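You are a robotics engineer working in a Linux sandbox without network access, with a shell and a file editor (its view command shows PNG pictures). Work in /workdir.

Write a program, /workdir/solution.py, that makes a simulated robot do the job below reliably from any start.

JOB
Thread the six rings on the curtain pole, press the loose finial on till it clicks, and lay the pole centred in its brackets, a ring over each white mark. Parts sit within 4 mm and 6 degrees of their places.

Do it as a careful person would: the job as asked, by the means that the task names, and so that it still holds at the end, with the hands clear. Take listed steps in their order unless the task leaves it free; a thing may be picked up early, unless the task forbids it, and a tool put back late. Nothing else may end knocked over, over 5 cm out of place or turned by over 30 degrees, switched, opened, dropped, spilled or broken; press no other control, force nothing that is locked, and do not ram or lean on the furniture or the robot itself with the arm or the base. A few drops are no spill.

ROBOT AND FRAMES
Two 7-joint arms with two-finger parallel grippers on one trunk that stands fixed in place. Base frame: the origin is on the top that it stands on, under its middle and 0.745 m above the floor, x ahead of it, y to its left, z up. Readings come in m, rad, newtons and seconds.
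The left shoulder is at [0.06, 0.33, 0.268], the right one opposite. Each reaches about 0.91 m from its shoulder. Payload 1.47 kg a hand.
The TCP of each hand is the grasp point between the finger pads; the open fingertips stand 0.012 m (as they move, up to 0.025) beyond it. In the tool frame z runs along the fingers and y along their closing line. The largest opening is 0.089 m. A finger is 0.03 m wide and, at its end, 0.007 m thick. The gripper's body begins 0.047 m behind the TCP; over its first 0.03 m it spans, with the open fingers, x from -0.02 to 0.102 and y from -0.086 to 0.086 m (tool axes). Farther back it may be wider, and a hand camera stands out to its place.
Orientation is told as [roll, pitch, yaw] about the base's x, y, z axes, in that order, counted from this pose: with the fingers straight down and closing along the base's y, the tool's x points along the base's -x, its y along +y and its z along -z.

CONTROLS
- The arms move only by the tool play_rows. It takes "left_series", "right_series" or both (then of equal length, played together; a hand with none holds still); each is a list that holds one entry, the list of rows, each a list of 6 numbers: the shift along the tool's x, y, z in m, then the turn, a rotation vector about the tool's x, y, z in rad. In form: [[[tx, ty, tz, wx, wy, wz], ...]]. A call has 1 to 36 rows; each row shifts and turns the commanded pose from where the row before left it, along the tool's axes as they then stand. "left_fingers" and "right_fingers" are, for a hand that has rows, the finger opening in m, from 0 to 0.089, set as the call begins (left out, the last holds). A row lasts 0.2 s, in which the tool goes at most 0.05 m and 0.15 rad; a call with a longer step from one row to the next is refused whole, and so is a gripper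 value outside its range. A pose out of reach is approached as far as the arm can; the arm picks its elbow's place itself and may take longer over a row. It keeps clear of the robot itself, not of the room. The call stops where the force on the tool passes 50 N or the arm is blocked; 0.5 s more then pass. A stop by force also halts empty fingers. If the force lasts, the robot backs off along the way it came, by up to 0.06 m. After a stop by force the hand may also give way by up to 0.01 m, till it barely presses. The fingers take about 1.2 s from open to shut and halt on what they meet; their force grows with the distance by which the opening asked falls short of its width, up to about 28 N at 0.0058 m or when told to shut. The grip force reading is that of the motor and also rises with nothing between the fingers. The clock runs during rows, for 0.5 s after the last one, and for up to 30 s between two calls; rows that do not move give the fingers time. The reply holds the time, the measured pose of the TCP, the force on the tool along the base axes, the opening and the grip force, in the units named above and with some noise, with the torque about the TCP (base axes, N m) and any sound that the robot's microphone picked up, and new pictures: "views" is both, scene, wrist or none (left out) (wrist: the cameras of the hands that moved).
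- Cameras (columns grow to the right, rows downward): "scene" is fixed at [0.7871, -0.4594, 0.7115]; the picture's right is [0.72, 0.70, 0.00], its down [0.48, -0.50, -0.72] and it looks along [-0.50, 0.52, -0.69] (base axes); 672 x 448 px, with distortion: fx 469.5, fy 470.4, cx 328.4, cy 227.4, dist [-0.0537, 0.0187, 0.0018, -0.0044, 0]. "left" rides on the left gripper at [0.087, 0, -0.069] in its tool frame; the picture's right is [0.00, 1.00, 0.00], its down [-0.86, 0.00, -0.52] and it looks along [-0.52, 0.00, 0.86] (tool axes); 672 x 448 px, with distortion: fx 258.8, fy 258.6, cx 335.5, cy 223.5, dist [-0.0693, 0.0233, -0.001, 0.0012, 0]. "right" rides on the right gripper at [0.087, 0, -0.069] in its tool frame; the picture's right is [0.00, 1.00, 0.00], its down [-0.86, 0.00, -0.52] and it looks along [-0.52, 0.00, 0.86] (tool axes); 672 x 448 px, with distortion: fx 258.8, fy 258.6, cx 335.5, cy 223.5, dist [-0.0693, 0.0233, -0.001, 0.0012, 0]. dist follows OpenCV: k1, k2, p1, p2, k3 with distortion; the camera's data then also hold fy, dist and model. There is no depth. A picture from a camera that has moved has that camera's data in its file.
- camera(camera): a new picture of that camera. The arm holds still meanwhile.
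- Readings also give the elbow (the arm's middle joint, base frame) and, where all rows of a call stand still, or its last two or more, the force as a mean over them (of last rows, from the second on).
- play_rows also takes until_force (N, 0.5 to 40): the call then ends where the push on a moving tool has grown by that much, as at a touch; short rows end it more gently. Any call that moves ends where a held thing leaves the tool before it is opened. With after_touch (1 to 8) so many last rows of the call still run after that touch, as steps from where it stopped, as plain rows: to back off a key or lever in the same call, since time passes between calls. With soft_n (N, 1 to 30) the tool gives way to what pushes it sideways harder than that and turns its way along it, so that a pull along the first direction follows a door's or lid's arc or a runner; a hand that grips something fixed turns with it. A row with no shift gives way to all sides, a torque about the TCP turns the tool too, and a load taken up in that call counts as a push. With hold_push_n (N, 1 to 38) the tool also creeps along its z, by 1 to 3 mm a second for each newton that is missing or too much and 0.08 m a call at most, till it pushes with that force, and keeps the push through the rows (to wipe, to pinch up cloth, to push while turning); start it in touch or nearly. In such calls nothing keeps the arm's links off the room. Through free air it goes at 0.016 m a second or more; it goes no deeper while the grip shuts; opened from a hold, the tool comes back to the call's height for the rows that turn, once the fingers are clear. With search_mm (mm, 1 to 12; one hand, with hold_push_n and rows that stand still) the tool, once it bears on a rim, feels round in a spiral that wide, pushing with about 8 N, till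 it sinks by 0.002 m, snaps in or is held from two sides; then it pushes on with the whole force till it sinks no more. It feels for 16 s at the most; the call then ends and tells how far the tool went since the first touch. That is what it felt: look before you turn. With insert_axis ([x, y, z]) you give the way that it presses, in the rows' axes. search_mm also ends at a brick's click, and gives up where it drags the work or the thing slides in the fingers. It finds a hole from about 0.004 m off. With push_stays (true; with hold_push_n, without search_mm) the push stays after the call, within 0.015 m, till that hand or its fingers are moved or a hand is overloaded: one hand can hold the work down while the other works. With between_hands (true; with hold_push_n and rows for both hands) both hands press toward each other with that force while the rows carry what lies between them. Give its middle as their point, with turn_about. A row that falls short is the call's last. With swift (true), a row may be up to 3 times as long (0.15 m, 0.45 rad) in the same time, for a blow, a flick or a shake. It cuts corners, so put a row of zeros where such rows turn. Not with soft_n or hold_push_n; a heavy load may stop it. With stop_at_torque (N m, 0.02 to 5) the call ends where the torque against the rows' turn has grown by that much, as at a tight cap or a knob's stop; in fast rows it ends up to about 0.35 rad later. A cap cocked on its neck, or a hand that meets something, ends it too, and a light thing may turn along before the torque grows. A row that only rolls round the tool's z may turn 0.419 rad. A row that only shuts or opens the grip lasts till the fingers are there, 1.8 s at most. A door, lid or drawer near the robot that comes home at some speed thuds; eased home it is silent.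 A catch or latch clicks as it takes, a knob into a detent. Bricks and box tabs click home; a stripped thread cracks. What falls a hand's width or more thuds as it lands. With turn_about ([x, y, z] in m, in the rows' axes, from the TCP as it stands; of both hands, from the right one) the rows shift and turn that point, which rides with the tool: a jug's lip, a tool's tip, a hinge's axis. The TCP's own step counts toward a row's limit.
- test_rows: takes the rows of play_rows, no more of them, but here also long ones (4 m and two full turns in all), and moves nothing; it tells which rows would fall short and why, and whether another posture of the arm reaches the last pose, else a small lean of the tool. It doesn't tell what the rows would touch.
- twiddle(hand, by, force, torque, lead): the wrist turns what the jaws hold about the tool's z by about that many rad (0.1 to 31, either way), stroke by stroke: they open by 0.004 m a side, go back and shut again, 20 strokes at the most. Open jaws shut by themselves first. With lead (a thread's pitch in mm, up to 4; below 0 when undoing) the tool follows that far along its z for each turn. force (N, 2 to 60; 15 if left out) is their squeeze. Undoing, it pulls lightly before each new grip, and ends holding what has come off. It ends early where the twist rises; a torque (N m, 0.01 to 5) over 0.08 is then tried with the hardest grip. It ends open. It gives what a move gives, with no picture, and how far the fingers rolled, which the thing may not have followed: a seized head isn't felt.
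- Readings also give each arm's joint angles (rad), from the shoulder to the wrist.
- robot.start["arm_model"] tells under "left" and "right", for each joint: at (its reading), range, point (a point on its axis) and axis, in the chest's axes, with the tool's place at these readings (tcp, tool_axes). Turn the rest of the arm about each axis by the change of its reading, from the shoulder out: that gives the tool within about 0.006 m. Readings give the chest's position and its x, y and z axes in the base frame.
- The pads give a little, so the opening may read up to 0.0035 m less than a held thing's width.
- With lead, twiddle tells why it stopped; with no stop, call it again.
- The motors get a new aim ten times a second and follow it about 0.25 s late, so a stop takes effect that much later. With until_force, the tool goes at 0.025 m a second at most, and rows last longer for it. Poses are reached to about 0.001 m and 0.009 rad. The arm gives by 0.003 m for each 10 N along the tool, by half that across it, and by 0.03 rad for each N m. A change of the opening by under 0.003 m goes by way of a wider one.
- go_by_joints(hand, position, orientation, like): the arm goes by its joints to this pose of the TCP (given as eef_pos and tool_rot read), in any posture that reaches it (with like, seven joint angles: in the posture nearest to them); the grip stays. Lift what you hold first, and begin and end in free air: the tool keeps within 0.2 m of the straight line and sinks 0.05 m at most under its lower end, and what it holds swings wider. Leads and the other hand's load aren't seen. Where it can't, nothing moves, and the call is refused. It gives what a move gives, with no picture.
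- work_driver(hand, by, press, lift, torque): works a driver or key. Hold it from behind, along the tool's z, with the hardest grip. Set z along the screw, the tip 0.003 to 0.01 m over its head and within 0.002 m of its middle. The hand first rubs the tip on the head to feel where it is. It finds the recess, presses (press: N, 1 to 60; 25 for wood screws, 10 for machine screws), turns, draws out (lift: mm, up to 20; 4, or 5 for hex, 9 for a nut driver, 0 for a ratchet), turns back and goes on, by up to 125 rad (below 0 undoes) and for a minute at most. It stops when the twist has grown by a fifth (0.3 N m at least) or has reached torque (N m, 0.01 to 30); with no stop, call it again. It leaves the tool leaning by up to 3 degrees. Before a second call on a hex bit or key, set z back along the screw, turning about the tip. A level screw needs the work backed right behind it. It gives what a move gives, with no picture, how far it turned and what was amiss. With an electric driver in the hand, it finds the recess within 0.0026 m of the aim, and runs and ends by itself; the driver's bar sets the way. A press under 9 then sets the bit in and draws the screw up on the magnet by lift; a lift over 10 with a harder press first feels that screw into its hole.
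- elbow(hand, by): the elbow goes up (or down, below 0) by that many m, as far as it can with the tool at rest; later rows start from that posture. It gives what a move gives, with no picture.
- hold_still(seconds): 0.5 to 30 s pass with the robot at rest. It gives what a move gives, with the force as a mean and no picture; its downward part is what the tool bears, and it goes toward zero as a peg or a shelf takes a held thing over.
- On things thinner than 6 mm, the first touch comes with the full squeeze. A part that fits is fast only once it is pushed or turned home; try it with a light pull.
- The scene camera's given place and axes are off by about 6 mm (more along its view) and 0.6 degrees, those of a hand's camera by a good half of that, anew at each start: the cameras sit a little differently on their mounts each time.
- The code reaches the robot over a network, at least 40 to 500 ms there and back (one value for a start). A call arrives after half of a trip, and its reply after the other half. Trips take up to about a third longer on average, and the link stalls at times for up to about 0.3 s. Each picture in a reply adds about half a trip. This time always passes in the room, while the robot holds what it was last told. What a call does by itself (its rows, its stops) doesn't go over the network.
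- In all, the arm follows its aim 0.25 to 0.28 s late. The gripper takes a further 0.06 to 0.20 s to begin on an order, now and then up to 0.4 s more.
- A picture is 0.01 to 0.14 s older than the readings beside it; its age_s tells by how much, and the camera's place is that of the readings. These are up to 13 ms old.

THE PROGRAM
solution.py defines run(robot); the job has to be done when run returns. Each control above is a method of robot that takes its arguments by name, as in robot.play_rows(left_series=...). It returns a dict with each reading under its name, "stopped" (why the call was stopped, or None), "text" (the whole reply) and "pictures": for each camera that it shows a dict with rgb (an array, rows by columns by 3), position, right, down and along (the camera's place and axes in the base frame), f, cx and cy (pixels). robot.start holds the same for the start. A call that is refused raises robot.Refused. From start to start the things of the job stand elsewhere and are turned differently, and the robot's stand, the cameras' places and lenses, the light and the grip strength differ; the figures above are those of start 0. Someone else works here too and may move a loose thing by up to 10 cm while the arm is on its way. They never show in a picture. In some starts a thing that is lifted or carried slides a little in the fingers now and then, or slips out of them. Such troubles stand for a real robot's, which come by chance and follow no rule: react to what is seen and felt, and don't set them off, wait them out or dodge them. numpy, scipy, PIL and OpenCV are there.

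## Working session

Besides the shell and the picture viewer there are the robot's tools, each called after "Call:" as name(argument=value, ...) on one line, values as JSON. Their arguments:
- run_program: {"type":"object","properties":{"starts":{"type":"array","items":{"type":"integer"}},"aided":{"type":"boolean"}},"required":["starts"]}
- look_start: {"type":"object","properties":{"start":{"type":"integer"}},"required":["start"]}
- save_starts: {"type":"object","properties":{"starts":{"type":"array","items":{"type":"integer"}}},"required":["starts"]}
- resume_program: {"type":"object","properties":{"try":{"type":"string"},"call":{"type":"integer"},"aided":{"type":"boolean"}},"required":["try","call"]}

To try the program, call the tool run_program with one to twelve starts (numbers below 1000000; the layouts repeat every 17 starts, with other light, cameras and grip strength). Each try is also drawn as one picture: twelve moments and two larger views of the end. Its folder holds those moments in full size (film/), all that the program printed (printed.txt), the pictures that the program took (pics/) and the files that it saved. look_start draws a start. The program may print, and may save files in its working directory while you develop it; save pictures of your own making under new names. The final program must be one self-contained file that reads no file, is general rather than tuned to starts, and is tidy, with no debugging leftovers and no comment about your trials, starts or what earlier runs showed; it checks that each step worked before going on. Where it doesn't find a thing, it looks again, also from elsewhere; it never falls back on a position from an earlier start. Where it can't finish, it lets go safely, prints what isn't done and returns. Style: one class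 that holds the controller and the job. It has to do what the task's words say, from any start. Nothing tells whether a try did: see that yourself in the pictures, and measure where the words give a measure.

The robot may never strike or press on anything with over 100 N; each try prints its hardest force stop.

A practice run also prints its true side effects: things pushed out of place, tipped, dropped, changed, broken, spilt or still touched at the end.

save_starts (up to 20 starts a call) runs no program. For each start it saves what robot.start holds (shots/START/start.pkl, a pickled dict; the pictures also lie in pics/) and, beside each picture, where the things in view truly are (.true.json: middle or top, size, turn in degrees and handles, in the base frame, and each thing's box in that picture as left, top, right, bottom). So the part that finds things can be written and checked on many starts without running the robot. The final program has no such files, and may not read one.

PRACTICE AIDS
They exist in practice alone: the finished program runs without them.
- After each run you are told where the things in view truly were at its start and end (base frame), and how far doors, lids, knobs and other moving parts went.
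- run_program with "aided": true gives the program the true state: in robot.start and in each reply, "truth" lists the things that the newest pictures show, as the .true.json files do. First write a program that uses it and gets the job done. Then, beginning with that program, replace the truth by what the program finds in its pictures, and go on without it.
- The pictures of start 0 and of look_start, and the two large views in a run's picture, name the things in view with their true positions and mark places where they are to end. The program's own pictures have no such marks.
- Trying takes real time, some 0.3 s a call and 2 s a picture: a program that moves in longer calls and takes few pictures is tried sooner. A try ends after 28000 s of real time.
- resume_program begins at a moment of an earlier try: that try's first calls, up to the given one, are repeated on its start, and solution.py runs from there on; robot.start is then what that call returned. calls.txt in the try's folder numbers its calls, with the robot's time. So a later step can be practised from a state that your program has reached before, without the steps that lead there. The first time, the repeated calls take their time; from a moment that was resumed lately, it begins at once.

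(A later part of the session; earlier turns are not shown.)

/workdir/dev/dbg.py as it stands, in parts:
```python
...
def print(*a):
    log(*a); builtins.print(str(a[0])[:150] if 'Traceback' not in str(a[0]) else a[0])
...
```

Call:
run_program(starts=[212,213,214,215,216,217,218,219,220,221,222,223], aided=false)

```text
start 212: the program ran to its end; ended at 688 s after 482 calls; force stops 0; side effects: none; picture: runs/060_start212/film.png
truly, at the start (base frame, m): curtain pole middle [0.531, -0.159, 0.037], turned 180.0 degrees; curtain ring middle [0.55, 0.19, 0.034], turned 0.0 degrees; curtain ring middle [0.508, 0.19, 0.034], turned 0.0 degrees; curtain ring middle [0.466, 0.19, 0.034], turned 0.0 degrees; curtain ring middle [0.424, 0.19, 0.034], turned 0.0 degrees; curtain ring middle [0.382, 0.19, 0.034], turned 0.0 degrees; curtain ring middle [0.34, 0.19, 0.034], turned 0.0 degrees; loose finial middle [0.315, -0.216, 0.037], turned 178.0 degrees; curtain batten middle [0.395, -0.14, 0.049], turned 90.0 degrees; blue work board middle [0.445, -0.14, 0.018], turned 90.0 degrees
truly, at the end (base frame, m): curtain pole middle [0.396, -0.16, 0.075], turned 180.0 degrees; curtain ring middle [0.397, -0.315, 0.064], turned -90.0 degrees; curtain ring middle [0.397, -0.23, 0.064], turned -90.0 degrees; curtain ring middle [0.397, -0.17, 0.064], turned -90.0 degrees; curtain ring middle [0.397, -0.11, 0.064], turned -91.0 degrees; curtain ring middle [0.395, -0.05, 0.064], turned -90.0 degrees; curtain ring middle [0.396, 0.035, 0.064], turned -89.0 degrees; loose finial middle [0.397, 0.079, 0.075], turned 180.0 degrees
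Done: the pole lies centred in its brackets, with a ring over each mark.

start 213: the program ran to its end; ended at 713 s after 543 calls; force stops 0; side effects: none; picture: runs/060_start213/film.png
truly, at the start (base frame, m): curtain pole middle [0.481, -0.209, 0.037], turned 180.0 degrees; curtain ring middle [0.5, 0.14, 0.034], turned 0.0 degrees; curtain ring middle [0.458, 0.14, 0.034], turned 0.0 degrees; curtain ring middle [0.416, 0.14, 0.034], turned 0.0 degrees; curtain ring middle [0.374, 0.14, 0.034], turned 0.0 degrees; curtain ring middle [0.332, 0.14, 0.034], turned 0.0 degrees; curtain ring middle [0.29, 0.14, 0.034], turned 0.0 degrees; loose finial middle [0.451, -0.478, 0.037], turned 176.0 degrees; blue work board middle [0.395, -0.19, 0.018], turned 90.0 degrees; curtain batten middle [0.345, -0.19, 0.049], turned 90.0 degrees
truly, at the end (base frame, m): curtain pole middle [0.345, -0.209, 0.075], turned -180.0 degrees; curtain ring middle [0.345, -0.363, 0.064], turned -89.0 degrees; curtain ring middle [0.344, -0.28, 0.064], turned -89.0 degrees; curtain ring middle [0.344, -0.219, 0.064], turned -89.0 degrees; curtain ring middle [0.344, -0.159, 0.064], turned -89.0 degrees; curtain ring middle [0.344, -0.099, 0.064], turned -90.0 degrees; curtain ring middle [0.343, -0.016, 0.064], turned -90.0 degrees; loose finial middle [0.344, 0.03, 0.075], turned -180.0 degrees
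Done: the pole lies centred in its brackets, with a ring over each mark.

start 214: the program ran to its end; ended at 790 s after 520 calls; force stops 0; side effects: none; picture: runs/060_start214/film.png
truly, at the start (base frame, m): curtain pole middle [0.481, -0.159, 0.037], turned 180.0 degrees; curtain ring middle [0.5, 0.19, 0.034], turned 0.0 degrees; curtain ring middle [0.458, 0.19, 0.034], turned 0.0 degrees; curtain ring middle [0.416, 0.19, 0.034], turned 0.0 degrees; curtain ring middle [0.374, 0.19, 0.034], turned 0.0 degrees; curtain ring middle [0.332, 0.19, 0.034], turned 0.0 degrees; curtain ring middle [0.29, 0.19, 0.034], turned 0.0 degrees; loose finial middle [0.401, -0.561, 0.015], turned 13.0 degrees; curtain batten middle [0.345, -0.14, 0.049], turned 90.0 degrees; blue work board middle [0.395, -0.14, 0.018], turned 90.0 degrees
truly, at the end (base frame, m): curtain pole middle [0.346, -0.158, 0.075], turned 180.0 degrees; curtain ring middle [0.346, -0.315, 0.064], turned -90.0 degrees; curtain ring middle [0.346, -0.231, 0.064], turned -90.0 degrees; curtain ring middle [0.346, -0.17, 0.064], turned -90.0 degrees; curtain ring middle [0.347, -0.11, 0.064], turned -90.0 degrees; curtain ring middle [0.345, -0.05, 0.064], turned -90.0 degrees; curtain ring middle [0.347, 0.036, 0.064], turned -91.0 degrees; loose finial middle [0.347, 0.081, 0.075], turned 0.0 degrees
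Done: the pole lies centred in its brackets, with a ring over each mark.

start 215: the program ran to its end; ended at 727 s after 456 calls; force stops 0; side effects: none; picture: runs/060_start215/film.png
truly, at the start (base frame, m): curtain pole middle [0.481, -0.209, 0.037], turned 180.0 degrees; curtain ring middle [0.5, 0.14, 0.034], turned 0.0 degrees; curtain ring middle [0.458, 0.14, 0.034], turned 0.0 degrees; curtain ring middle [0.416, 0.14, 0.034], turned 0.0 degrees; curtain ring middle [0.374, 0.14, 0.034], turned 0.0 degrees; curtain ring middle [0.332, 0.14, 0.034], turned 0.0 degrees; curtain ring middle [0.29, 0.14, 0.034], turned 0.0 degrees; loose finial middle [0.416, -0.378, 0.037], turned -31.0 degrees; curtain batten middle [0.345, -0.19, 0.049], turned 90.0 degrees; blue work board middle [0.395, -0.19, 0.018], turned 90.0 degrees
truly, at the end (base frame, m): curtain pole middle [0.346, -0.209, 0.075], turned -180.0 degrees; curtain ring middle [0.346, -0.364, 0.064], turned -91.0 degrees; curtain ring middle [0.346, -0.279, 0.064], turned -91.0 degrees; curtain ring middle [0.346, -0.221, 0.064], turned -89.0 degrees; curtain ring middle [0.347, -0.161, 0.064], turned -90.0 degrees; curtain ring middle [0.345, -0.1, 0.064], turned -90.0 degrees; curtain ring middle [0.345, -0.017, 0.064], turned -90.0 degrees; loose finial middle [0.345, 0.03, 0.075], turned 0.0 degrees
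Done: the pole lies centred in its brackets, with a ring over each mark.

start 216: the program ran to its end; ended at 805 s after 514 calls; force stops 0; side effects: none; picture: runs/060_start216/film.png
truly, at the start (base frame, m): curtain pole middle [0.481, -0.109, 0.037], turned 180.0 degrees; curtain ring middle [0.5, 0.24, 0.034], turned 0.0 degrees; curtain ring middle [0.458, 0.24, 0.034], turned 0.0 degrees; curtain ring middle [0.416, 0.24, 0.034], turned 0.0 degrees; curtain ring middle [0.374, 0.24, 0.034], turned 0.0 degrees; curtain ring middle [0.332, 0.24, 0.034], turned 0.0 degrees; curtain ring middle [0.29, 0.24, 0.034], turned 0.0 degrees; loose finial middle [0.353, -0.439, 0.037], turned -96.0 degrees; blue work board middle [0.395, -0.09, 0.018], turned 90.0 degrees; curtain batten middle [0.345, -0.09, 0.049], turned 90.0 degrees
truly, at the end (base frame, m): curtain pole middle [0.346, -0.108, 0.075], turned -180.0 degrees; curtain ring middle [0.347, -0.265, 0.064], turned -89.0 degrees; curtain ring middle [0.347, -0.18, 0.064], turned -89.0 degrees; curtain ring middle [0.347, -0.12, 0.064], turned -88.0 degrees; curtain ring middle [0.345, -0.059, 0.064], turned -87.0 degrees; curtain ring middle [0.344, 0.001, 0.064], turned -90.0 degrees; curtain ring middle [0.343, 0.085, 0.064], turned -89.0 degrees; loose finial middle [0.344, 0.131, 0.075], turned -180.0 degrees
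Done: the pole lies centred in its brackets, with a ring over each mark.

start 217: the program ran to its end; ended at 585 s after 436 calls; force stops 0; side effects: none; picture: runs/060_start217/film.png
truly, at the start (base frame, m): curtain pole middle [0.531, -0.159, 0.037], turned 180.0 degrees; curtain ring middle [0.55, 0.19, 0.034], turned 0.0 degrees; curtain ring middle [0.508, 0.19, 0.034], turned 0.0 degrees; curtain ring middle [0.466, 0.19, 0.034], turned 0.0 degrees; curtain ring middle [0.424, 0.19, 0.034], turned 0.0 degrees; curtain ring middle [0.382, 0.19, 0.034], turned 0.0 degrees; curtain ring middle [0.34, 0.19, 0.034], turned 0.0 degrees; loose finial middle [0.324, -0.292, 0.037], turned 61.0 degrees; curtain batten middle [0.395, -0.14, 0.049], turned 90.0 degrees; blue work board middle [0.445, -0.14, 0.018], turned 90.0 degrees
truly, at the end (base frame, m): curtain pole middle [0.396, -0.159, 0.075], turned -180.0 degrees; curtain ring middle [0.394, -0.316, 0.064], turned -90.0 degrees; curtain ring middle [0.397, -0.231, 0.064], turned -90.0 degrees; curtain ring middle [0.394, -0.169, 0.064], turned -90.0 degrees; curtain ring middle [0.397, -0.11, 0.064], turned -89.0 degrees; curtain ring middle [0.394, -0.051, 0.064], turned -91.0 degrees; curtain ring middle [0.396, 0.034, 0.064], turned -90.0 degrees; loose finial middle [0.395, 0.079, 0.075], turned 0.0 degrees
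Done: the pole lies centred in its brackets, with a ring over each mark.

start 218: the program ran to its end; ended at 646 s after 463 calls; force stops 0; side effects: none; picture: runs/060_start218/film.png
truly, at the start (base frame, m): curtain pole middle [0.431, -0.159, 0.037], turned 180.0 degrees; curtain ring middle [0.45, 0.19, 0.034], turned 0.0 degrees; curtain ring middle [0.408, 0.19, 0.034], turned 0.0 degrees; curtain ring middle [0.366, 0.19, 0.034], turned 0.0 degrees; curtain ring middle [0.324, 0.19, 0.034], turned 0.0 degrees; curtain ring middle [0.282, 0.19, 0.034], turned 0.0 degrees; curtain ring middle [0.24, 0.19, 0.034], turned 0.0 degrees; loose finial middle [0.408, -0.508, 0.037], turned -85.0 degrees; blue work board middle [0.345, -0.14, 0.018], turned 90.0 degrees; curtain batten middle [0.295, -0.14, 0.049], turned 90.0 degrees
truly, at the end (base frame, m): curtain pole middle [0.296, -0.158, 0.075], turned 180.0 degrees; curtain ring middle [0.296, -0.315, 0.064], turned -90.0 degrees; curtain ring middle [0.295, -0.23, 0.064], turned -91.0 degrees; curtain ring middle [0.297, -0.17, 0.064], turned -90.0 degrees; curtain ring middle [0.296, -0.11, 0.064], turned -91.0 degrees; curtain ring middle [0.295, -0.05, 0.064], turned -91.0 degrees; curtain ring middle [0.295, 0.035, 0.064], turned -90.0 degrees; loose finial middle [0.296, 0.081, 0.075], turned 4.0 degrees
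Done: the pole lies centred in its brackets, with a ring over each mark.

start 219: the program ran to its end; ended at 660 s after 460 calls; force stops 0; side effects: none; picture: runs/060_start219/film.png
truly, at the start (base frame, m): curtain pole middle [0.531, -0.159, 0.037], turned 180.0 degrees; curtain ring middle [0.55, 0.19, 0.034], turned 0.0 degrees; curtain ring middle [0.508, 0.19, 0.034], turned 0.0 degrees; curtain ring middle [0.466, 0.19, 0.034], turned 0.0 degrees; curtain ring middle [0.424, 0.19, 0.034], turned 0.0 degrees; curtain ring middle [0.382, 0.19, 0.034], turned 0.0 degrees; curtain ring middle [0.34, 0.19, 0.034], turned 0.0 degrees; loose finial middle [0.412, -0.602, 0.028], turned 13.0 degrees; curtain batten middle [0.395, -0.14, 0.049], turned 90.0 degrees; blue work board middle [0.445, -0.14, 0.018], turned 90.0 degrees
truly, at the end (base frame, m): curtain pole middle [0.396, -0.159, 0.075], turned -180.0 degrees; curtain ring middle [0.396, -0.314, 0.064], turned -90.0 degrees; curtain ring middle [0.396, -0.23, 0.064], turned -89.0 degrees; curtain ring middle [0.395, -0.17, 0.064], turned -89.0 degrees; curtain ring middle [0.396, -0.111, 0.064], turned -90.0 degrees; curtain ring middle [0.395, -0.05, 0.064], turned -89.0 degrees; curtain ring middle [0.395, 0.035, 0.064], turned -91.0 degrees; loose finial middle [0.395, 0.08, 0.075], turned 0.0 degrees
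Done: the pole lies centred in its brackets, with a ring over each mark.

start 220: the program ran to its end; ended at 819 s after 590 calls; force stops 0; side effects: none; picture: runs/060_start220/film.png
truly, at the start (base frame, m): curtain pole middle [0.531, -0.059, 0.037], turned 180.0 degrees; curtain ring middle [0.55, 0.29, 0.034], turned 0.0 degrees; curtain ring middle [0.508, 0.29, 0.034], turned 0.0 degrees; curtain ring middle [0.466, 0.29, 0.034], turned 0.0 degrees; curtain ring middle [0.424, 0.29, 0.034], turned 0.0 degrees; curtain ring middle [0.382, 0.29, 0.034], turned 0.0 degrees; curtain ring middle [0.34, 0.29, 0.034], turned 0.0 degrees; loose finial middle [0.481, -0.382, 0.037], turned 139.0 degrees; curtain batten middle [0.395, -0.04, 0.049], turned 90.0 degrees; blue work board middle [0.445, -0.04, 0.018], turned 90.0 degrees
truly, at the end (base frame, m): curtain pole middle [0.395, -0.058, 0.075], turned -180.0 degrees; curtain ring middle [0.395, -0.215, 0.064], turned -90.0 degrees; curtain ring middle [0.396, -0.131, 0.064], turned -91.0 degrees; curtain ring middle [0.394, -0.07, 0.064], turned -91.0 degrees; curtain ring middle [0.395, -0.01, 0.064], turned -90.0 degrees; curtain ring middle [0.394, 0.049, 0.064], turned -90.0 degrees; curtain ring middle [0.394, 0.135, 0.064], turned -89.0 degrees; loose finial middle [0.395, 0.181, 0.075], turned -180.0 degrees
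Done: the pole lies centred in its brackets, with a ring over each mark.

start 221: the program ran to its end; ended at 696 s after 486 calls; force stops 0; side effects: none; picture: runs/060_start221/film.png
truly, at the start (base frame, m): curtain pole middle [0.431, -0.109, 0.037], turned 180.0 degrees; curtain ring middle [0.45, 0.24, 0.034], turned 0.0 degrees; curtain ring middle [0.408, 0.24, 0.034], turned 0.0 degrees; curtain ring middle [0.366, 0.24, 0.034], turned 0.0 degrees; curtain ring middle [0.324, 0.24, 0.034], turned 0.0 degrees; curtain ring middle [0.282, 0.24, 0.034], turned 0.0 degrees; curtain ring middle [0.24, 0.24, 0.034], turned 0.0 degrees; loose finial middle [0.21, -0.149, 0.037], turned 146.0 degrees; blue work board middle [0.345, -0.09, 0.018], turned 90.0 degrees; curtain batten middle [0.295, -0.09, 0.049], turned 90.0 degrees
truly, at the end (base frame, m): curtain pole middle [0.296, -0.108, 0.075], turned -180.0 degrees; curtain ring middle [0.296, -0.264, 0.064], turned -89.0 degrees; curtain ring middle [0.298, -0.179, 0.064], turned -89.0 degrees; curtain ring middle [0.298, -0.12, 0.064], turned -90.0 degrees; curtain ring middle [0.295, -0.059, 0.064], turned -89.0 degrees; curtain ring middle [0.297, 0.001, 0.064], turned -89.0 degrees; curtain ring middle [0.296, 0.085, 0.064], turned -89.0 degrees; loose finial middle [0.296, 0.131, 0.075], turned 0.0 degrees
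Setback: the finial is no longer where it was.
Done: the pole lies centred in its brackets, with a ring over each mark.

start 222: the program ran to its end; ended at 761 s after 505 calls; force stops 0; side effects: none; picture: runs/060_start222/film.png
truly, at the start (base frame, m): curtain pole middle [0.531, -0.109, 0.037], turned 180.0 degrees; curtain ring middle [0.55, 0.24, 0.034], turned 0.0 degrees; curtain ring middle [0.508, 0.24, 0.034], turned 0.0 degrees; curtain ring middle [0.466, 0.24, 0.034], turned 0.0 degrees; curtain ring middle [0.424, 0.24, 0.034], turned 0.0 degrees; curtain ring middle [0.382, 0.24, 0.034], turned 0.0 degrees; curtain ring middle [0.34, 0.24, 0.034], turned 0.0 degrees; loose finial middle [0.463, -0.183, 0.037], turned -146.0 degrees; curtain batten middle [0.395, -0.09, 0.049], turned 90.0 degrees; blue work board middle [0.445, -0.09, 0.018], turned 90.0 degrees
truly, at the end (base frame, m): curtain pole middle [0.396, -0.109, 0.075], turned -180.0 degrees; curtain ring middle [0.396, -0.265, 0.064], turned -89.0 degrees; curtain ring middle [0.396, -0.179, 0.064], turned -89.0 degrees; curtain ring middle [0.396, -0.12, 0.064], turned -90.0 degrees; curtain ring middle [0.394, -0.059, 0.064], turned -90.0 degrees; curtain ring middle [0.394, 0.001, 0.064], turned -89.0 degrees; curtain ring middle [0.396, 0.085, 0.064], turned -88.0 degrees; loose finial middle [0.395, 0.13, 0.075], turned -180.0 degrees
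Done: the pole lies centred in its brackets, with a ring over each mark.

start 223: the program ran to its end; ended at 868 s after 546 calls; force stops 0; side effects: none; picture: runs/060_start223/film.png
truly, at the start (base frame, m): curtain pole middle [0.531, -0.159, 0.037], turned 180.0 degrees; curtain ring middle [0.55, 0.19, 0.034], turned 0.0 degrees; curtain ring middle [0.508, 0.19, 0.034], turned 0.0 degrees; curtain ring middle [0.466, 0.19, 0.034], turned 0.0 degrees; curtain ring middle [0.424, 0.19, 0.034], turned 0.0 degrees; curtain ring middle [0.382, 0.19, 0.034], turned 0.0 degrees; curtain ring middle [0.34, 0.19, 0.034], turned 0.0 degrees; loose finial middle [0.351, -0.498, 0.037], turned 25.0 degrees; curtain batten middle [0.395, -0.14, 0.049], turned 90.0 degrees; blue work board middle [0.445, -0.14, 0.018], turned 90.0 degrees
truly, at the end (base frame, m): curtain pole middle [0.396, -0.157, 0.075], turned -180.0 degrees; curtain ring middle [0.395, -0.315, 0.064], turned -89.0 degrees; curtain ring middle [0.396, -0.23, 0.064], turned -90.0 degrees; curtain ring middle [0.396, -0.169, 0.064], turned -90.0 degrees; curtain ring middle [0.397, -0.108, 0.064], turned -89.0 degrees; curtain ring middle [0.395, -0.05, 0.064], turned -90.0 degrees; curtain ring middle [0.395, 0.034, 0.064], turned -89.0 degrees; loose finial middle [0.395, 0.082, 0.075], turned 0.0 degrees
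Done: the pole lies centred in its brackets, with a ring over each mark.
```

```bash
cd /workdir && for s in $(seq 212 223); do echo "== $s"; cat runs/060_start$s/printed.txt | head -20; grep -ic "click" runs/060_start$s/calls.txt; grep -i "thud\|crack" runs/060_start$s/calls.txt | head -3; done; ls runs/060_start212; head -5 runs/060_start212/calls.txt
```

```text
== 212
Done: the pole lies centred in its brackets, with a ring over each mark.
0
== 213
Done: the pole lies centred in its brackets, with a ring over each mark.
0
== 214
Done: the pole lies centred in its brackets, with a ring over each mark.
0
== 215
Done: the pole lies centred in its brackets, with a ring over each mark.
0
== 216
Done: the pole lies centred in its brackets, with a ring over each mark.
0
== 217
Done: the pole lies centred in its brackets, with a ring over each mark.
0
== 218
Done: the pole lies centred in its brackets, with a ring over each mark.
0
== 219
Done: the pole lies centred in its brackets, with a ring over each mark.
0
== 220
Done: the pole lies centred in its brackets, with a ring over each mark.
0
== 221
Setback: the finial is no longer where it was.
Done: the pole lies centred in its brackets, with a ring over each mark.
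0
== 222
Done: the pole lies centred in its brackets, with a ring over each mark.
0
== 223
Done: the pole lies centred in its brackets, with a ring over each mark.
0
calls.txt
film
film.png
pics
printed.txt
solution.py
1 3.1 s go_by_joints
2 7.1 s go_by_joints
3 9.5 s play_rows
4 11.3 s play_rows
5 11.4 s camera
```

View /workdir/runs/060_start221/film.png

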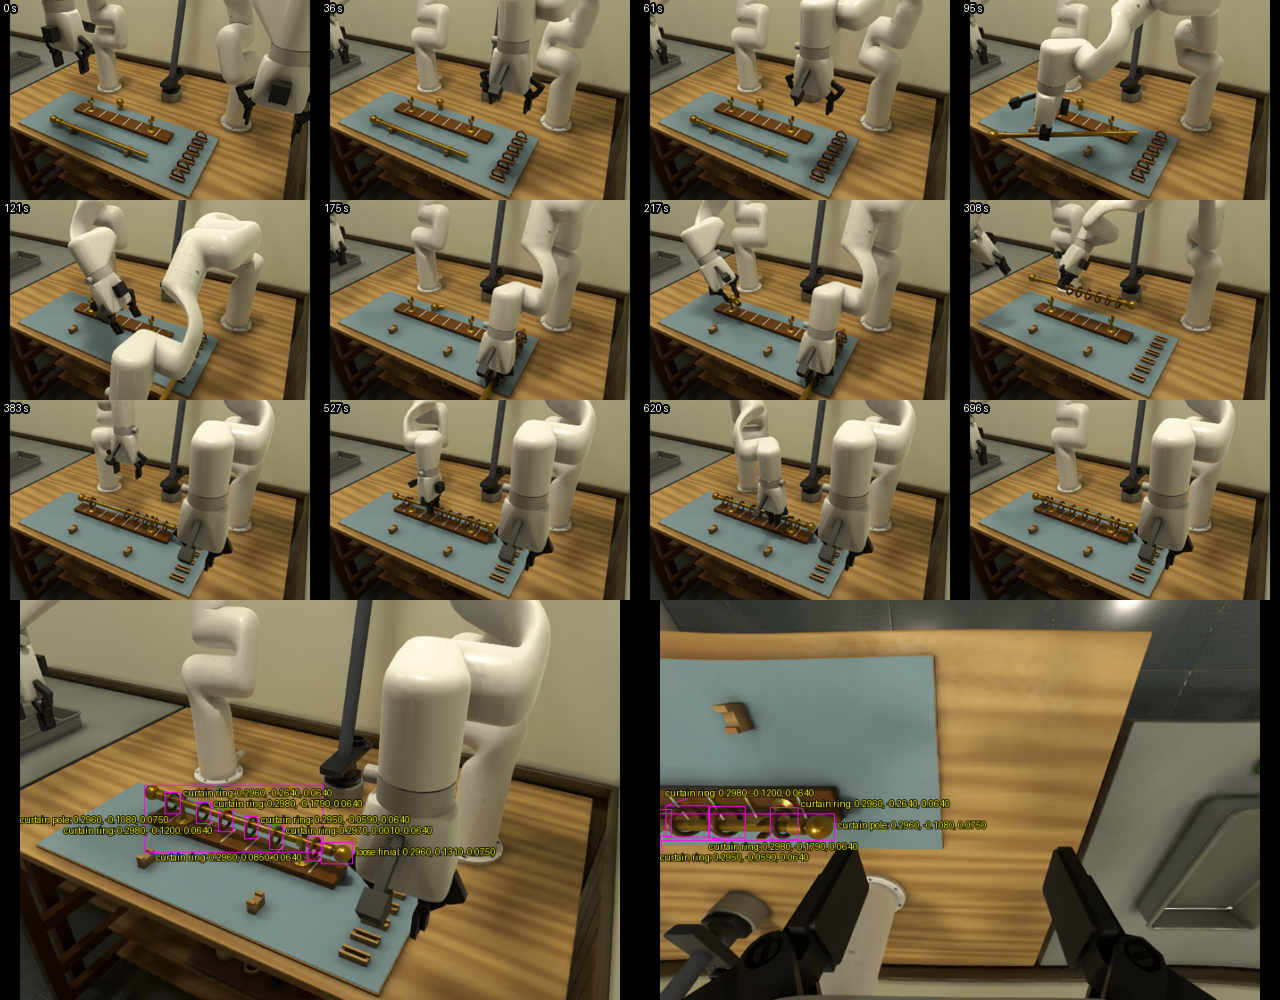

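```bash
cd /workdir && cat > tmp/meas060.py <<'E'
import numpy as np
M=np.array([-.175,-.09,-.03,.03,.09,.175])
R={212:((.395,-.14),(.396,-.16),[-.315,-.23,-.17,-.11,-.05,.035],[.397,.397,.397,.397,.395,.396],(.397,.079)),
213:((.345,-.19),(.345,-.209),[-.363,-.28,-.219,-.159,-.099,-.016],[.345,.344,.344,.344,.344,.343],(.344,.03)),
214:((.345,-.14),(.346,-.158),[-.315,-.231,-.17,-.11,-.05,.036],[.346,.346,.346,.347,.345,.347],(.347,.081)),
215:((.345,-.19),(.346,-.209),[-.364,-.279,-.221,-.161,-.1,-.017],[.346,.346,.346,.347,.345,.345],(.345,.03)),
216:((.345,-.09),(.346,-.108),[-.265,-.18,-.12,-.059,.001,.085],[.347,.347,.347,.345,.344,.343],(.344,.131)),
217:((.395,-.14),(.396,-.159),[-.316,-.231,-.169,-.11,-.051,.034],[.394,.397,.394,.397,.394,.396],(.395,.079)),
218:((.295,-.14),(.296,-.158),[-.315,-.23,-.17,-.11,-.05,.035],[.296,.295,.297,.296,.295,.295],(.296,.081)),
219:((.395,-.14),(.396,-.159),[-.314,-.23,-.17,-.111,-.05,.035],[.396,.396,.395,.396,.395,.395],(.395,.08)),
220:((.395,-.04),(.395,-.058),[-.215,-.131,-.07,-.01,.049,.135],[.395,.396,.394,.395,.394,.394],(.395,.181)),
221:((.295,-.09),(.296,-.108),[-.264,-.179,-.12,-.059,.001,.085],[.296,.298,.298,.295,.297,.296],(.296,.131)),
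222:((.395,-.09),(.396,-.109),[-.265,-.179,-.12,-.059,.001,.085],[.396,.396,.396,.394,.394,.396],(.395,.13)),
223:((.395,-.14),(.396,-.157),[-.315,-.23,-.169,-.108,-.05,.034],[.395,.396,.396,.397,.395,.395],(.395,.082))}
for s,(b,p,ry,rx,f) in R.items():
    e=np.hypot(np.array(ry)-b[1]-M,np.array(rx)-b[0])
    print(s,'pole %.1f mm'%(1e3*np.hypot(p[0]-b[0],p[1]-b[1]+.019)),'worst ring %.1f mm'%(1e3*e.max()),'finial-pole %.3f'%(f[1]-p[1]))
E
python3 tmp/meas060.py; grep -n -i "click" solution.py; grep -n "open(\|import \|print(\|truth\|pickle" solution.py; grep -c "^class " solution.py; grep -n "^class " solution.py; cmp solution.py runs/060_start223/solution.py && echo same
```

```text
212 pole 1.4 mm worst ring 2.0 mm finial-pole 0.239
213 pole 0.0 mm worst ring 2.2 mm finial-pole 0.239
214 pole 1.4 mm worst ring 2.2 mm finial-pole 0.239
215 pole 1.0 mm worst ring 2.2 mm finial-pole 0.239
216 pole 1.4 mm worst ring 2.0 mm finial-pole 0.239
217 pole 1.0 mm worst ring 2.2 mm finial-pole 0.238
218 pole 1.4 mm worst ring 2.0 mm finial-pole 0.239
219 pole 1.0 mm worst ring 1.4 mm finial-pole 0.239
220 pole 1.0 mm worst ring 1.4 mm finial-pole 0.239
221 pole 1.4 mm worst ring 3.2 mm finial-pole 0.239
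222 pole 1.0 mm worst ring 1.4 mm finial-pole 0.239
223 pole 2.2 mm worst ring 2.8 mm finial-pole 0.239
601:        self.clicked = False
618:        self.clicked |= 'snap' in reply['text'] or 'click' in reply['text']
1211:            if self.clicked or self.finial_depth() > 0.005:
1217:        """Push on in short steps, in which a cocked finial straightens. True if it clicks and then bears a pull."""
1220:            if not self.clicked and push < 16:
1224:        return self.clicked and not self.shift(RIGHT, 0.012 * self.pole.axis, step=0.001, touch=3)
1231:        self.clicked = False
1234:            raise RuntimeError('the finial did not click')
7:from collections import Counter
8:from types import SimpleNamespace
10:import cv2
11:import numpy as np
12:from scipy.spatial.transform import Rotation
1410:            print(f'Setback: {setback}.')
1433:        print('Not done: ' + ', '.join(part for part, done in parts.items() if not done) + '.')
1442:                print('Done: the pole lies centred in its brackets, with a ring over each mark.')
1
583:class CurtainPoleJob:
same
```

View /workdir/runs/060_start223/film.png

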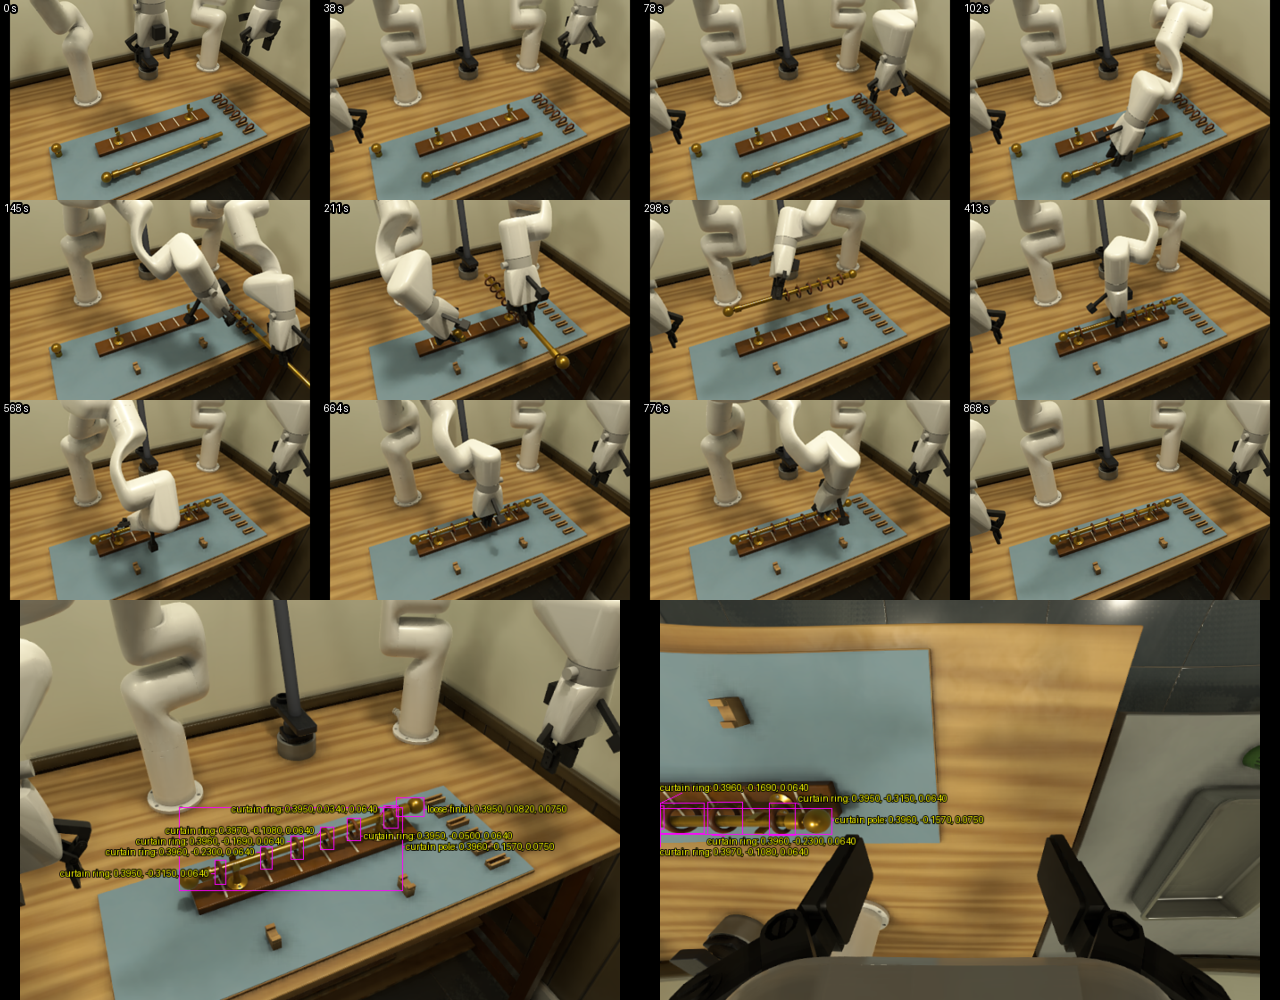

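Call:
run_program(starts=[209,201,210,121], aided=true)

```text
start 209: the program ran to its end; ended at 702 s after 505 calls; force stops 0; side effects: none; picture: runs/061_start209/film.png
truly, at the start (base frame, m): curtain pole middle [0.531, -0.159, 0.037], turned 180.0 degrees; curtain ring middle [0.55, 0.19, 0.034], turned 0.0 degrees; curtain ring middle [0.508, 0.19, 0.034], turned 0.0 degrees; curtain ring middle [0.466, 0.19, 0.034], turned 0.0 degrees; curtain ring middle [0.424, 0.19, 0.034], turned 0.0 degrees; curtain ring middle [0.382, 0.19, 0.034], turned 0.0 degrees; curtain ring middle [0.34, 0.19, 0.034], turned 0.0 degrees; loose finial middle [0.534, -0.444, 0.037], turned -83.0 degrees; curtain batten middle [0.395, -0.14, 0.049], turned 90.0 degrees; blue work board middle [0.445, -0.14, 0.018], turned 90.0 degrees
truly, at the end (base frame, m): curtain pole middle [0.396, -0.159, 0.075], turned 180.0 degrees; curtain ring middle [0.397, -0.315, 0.064], turned -91.0 degrees; curtain ring middle [0.396, -0.229, 0.064], turned -90.0 degrees; curtain ring middle [0.397, -0.17, 0.064], turned -89.0 degrees; curtain ring middle [0.397, -0.11, 0.064], turned -90.0 degrees; curtain ring middle [0.396, -0.05, 0.064], turned -90.0 degrees; curtain ring middle [0.396, 0.035, 0.064], turned -89.0 degrees; loose finial middle [0.396, 0.079, 0.075], turned 180.0 degrees
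Done: the pole lies centred in its brackets, with a ring over each mark.

start 201: the program ran to its end; ended at 709 s after 520 calls; force stops 0; side effects: none; picture: runs/061_start201/film.png
truly, at the start (base frame, m): curtain pole middle [0.431, -0.159, 0.037], turned 180.0 degrees; curtain ring middle [0.45, 0.19, 0.034], turned 0.0 degrees; curtain ring middle [0.408, 0.19, 0.034], turned 0.0 degrees; curtain ring middle [0.366, 0.19, 0.034], turned 0.0 degrees; curtain ring middle [0.324, 0.19, 0.034], turned 0.0 degrees; curtain ring middle [0.282, 0.19, 0.034], turned 0.0 degrees; curtain ring middle [0.24, 0.19, 0.034], turned 0.0 degrees; loose finial middle [0.408, -0.508, 0.037], turned -85.0 degrees; blue work board middle [0.345, -0.14, 0.018], turned 90.0 degrees; curtain batten middle [0.295, -0.14, 0.049], turned 90.0 degrees
truly, at the end (base frame, m): curtain pole middle [0.295, -0.159, 0.075], turned 180.0 degrees; curtain ring middle [0.294, -0.314, 0.064], turned -90.0 degrees; curtain ring middle [0.294, -0.23, 0.064], turned -90.0 degrees; curtain ring middle [0.296, -0.171, 0.064], turned -90.0 degrees; curtain ring middle [0.294, -0.11, 0.064], turned -89.0 degrees; curtain ring middle [0.294, -0.049, 0.064], turned -90.0 degrees; curtain ring middle [0.294, 0.035, 0.064], turned -89.0 degrees; loose finial middle [0.296, 0.08, 0.075], turned 180.0 degrees
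Done: the pole lies centred in its brackets, with a ring over each mark.

start 210: the program ran to its end; ended at 712 s after 507 calls; force stops 0; side effects: none; picture: runs/061_start210/film.png
truly, at the start (base frame, m): curtain pole middle [0.531, -0.109, 0.037], turned 180.0 degrees; curtain ring middle [0.55, 0.24, 0.034], turned 0.0 degrees; curtain ring middle [0.508, 0.24, 0.034], turned 0.0 degrees; curtain ring middle [0.466, 0.24, 0.034], turned 0.0 degrees; curtain ring middle [0.424, 0.24, 0.034], turned 0.0 degrees; curtain ring middle [0.382, 0.24, 0.034], turned 0.0 degrees; curtain ring middle [0.34, 0.24, 0.034], turned 0.0 degrees; loose finial middle [0.356, -0.538, 0.028], turned -49.0 degrees; curtain batten middle [0.395, -0.09, 0.049], turned 90.0 degrees; blue work board middle [0.445, -0.09, 0.018], turned 90.0 degrees
truly, at the end (base frame, m): curtain pole middle [0.397, -0.108, 0.075], turned -180.0 degrees; curtain ring middle [0.398, -0.264, 0.064], turned -90.0 degrees; curtain ring middle [0.399, -0.179, 0.064], turned -90.0 degrees; curtain ring middle [0.397, -0.119, 0.064], turned -91.0 degrees; curtain ring middle [0.395, -0.059, 0.064], turned -89.0 degrees; curtain ring middle [0.397, -0.001, 0.064], turned -88.0 degrees; curtain ring middle [0.397, 0.085, 0.064], turned -90.0 degrees; loose finial middle [0.396, 0.131, 0.075], turned 0.0 degrees
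Setback: the left hand lost what it held.
Done: the pole lies centred in its brackets, with a ring over each mark.

start 121: the program ran to its end; ended at 803 s after 546 calls; force stops 0; side effects: none; picture: runs/061_start121/film.png
truly, at the start (base frame, m): curtain pole middle [0.531, -0.159, 0.037], turned 180.0 degrees; curtain ring middle [0.55, 0.19, 0.034], turned 0.0 degrees; curtain ring middle [0.508, 0.19, 0.034], turned 0.0 degrees; curtain ring middle [0.466, 0.19, 0.034], turned 0.0 degrees; curtain ring middle [0.424, 0.19, 0.034], turned 0.0 degrees; curtain ring middle [0.382, 0.19, 0.034], turned 0.0 degrees; curtain ring middle [0.34, 0.19, 0.034], turned 0.0 degrees; loose finial middle [0.351, -0.498, 0.037], turned 25.0 degrees; curtain batten middle [0.395, -0.14, 0.049], turned 90.0 degrees; blue work board middle [0.445, -0.14, 0.018], turned 90.0 degrees
truly, at the end (base frame, m): curtain pole middle [0.395, -0.16, 0.075], turned -180.0 degrees; curtain ring middle [0.396, -0.315, 0.064], turned -89.0 degrees; curtain ring middle [0.396, -0.229, 0.064], turned -88.0 degrees; curtain ring middle [0.396, -0.17, 0.064], turned -88.0 degrees; curtain ring middle [0.396, -0.11, 0.064], turned -89.0 degrees; curtain ring middle [0.396, -0.05, 0.064], turned -90.0 degrees; curtain ring middle [0.396, 0.035, 0.064], turned -87.0 degrees; loose finial middle [0.395, 0.079, 0.075], turned 0.0 degrees
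Done: the pole lies centred in its brackets, with a ring over each mark.
```

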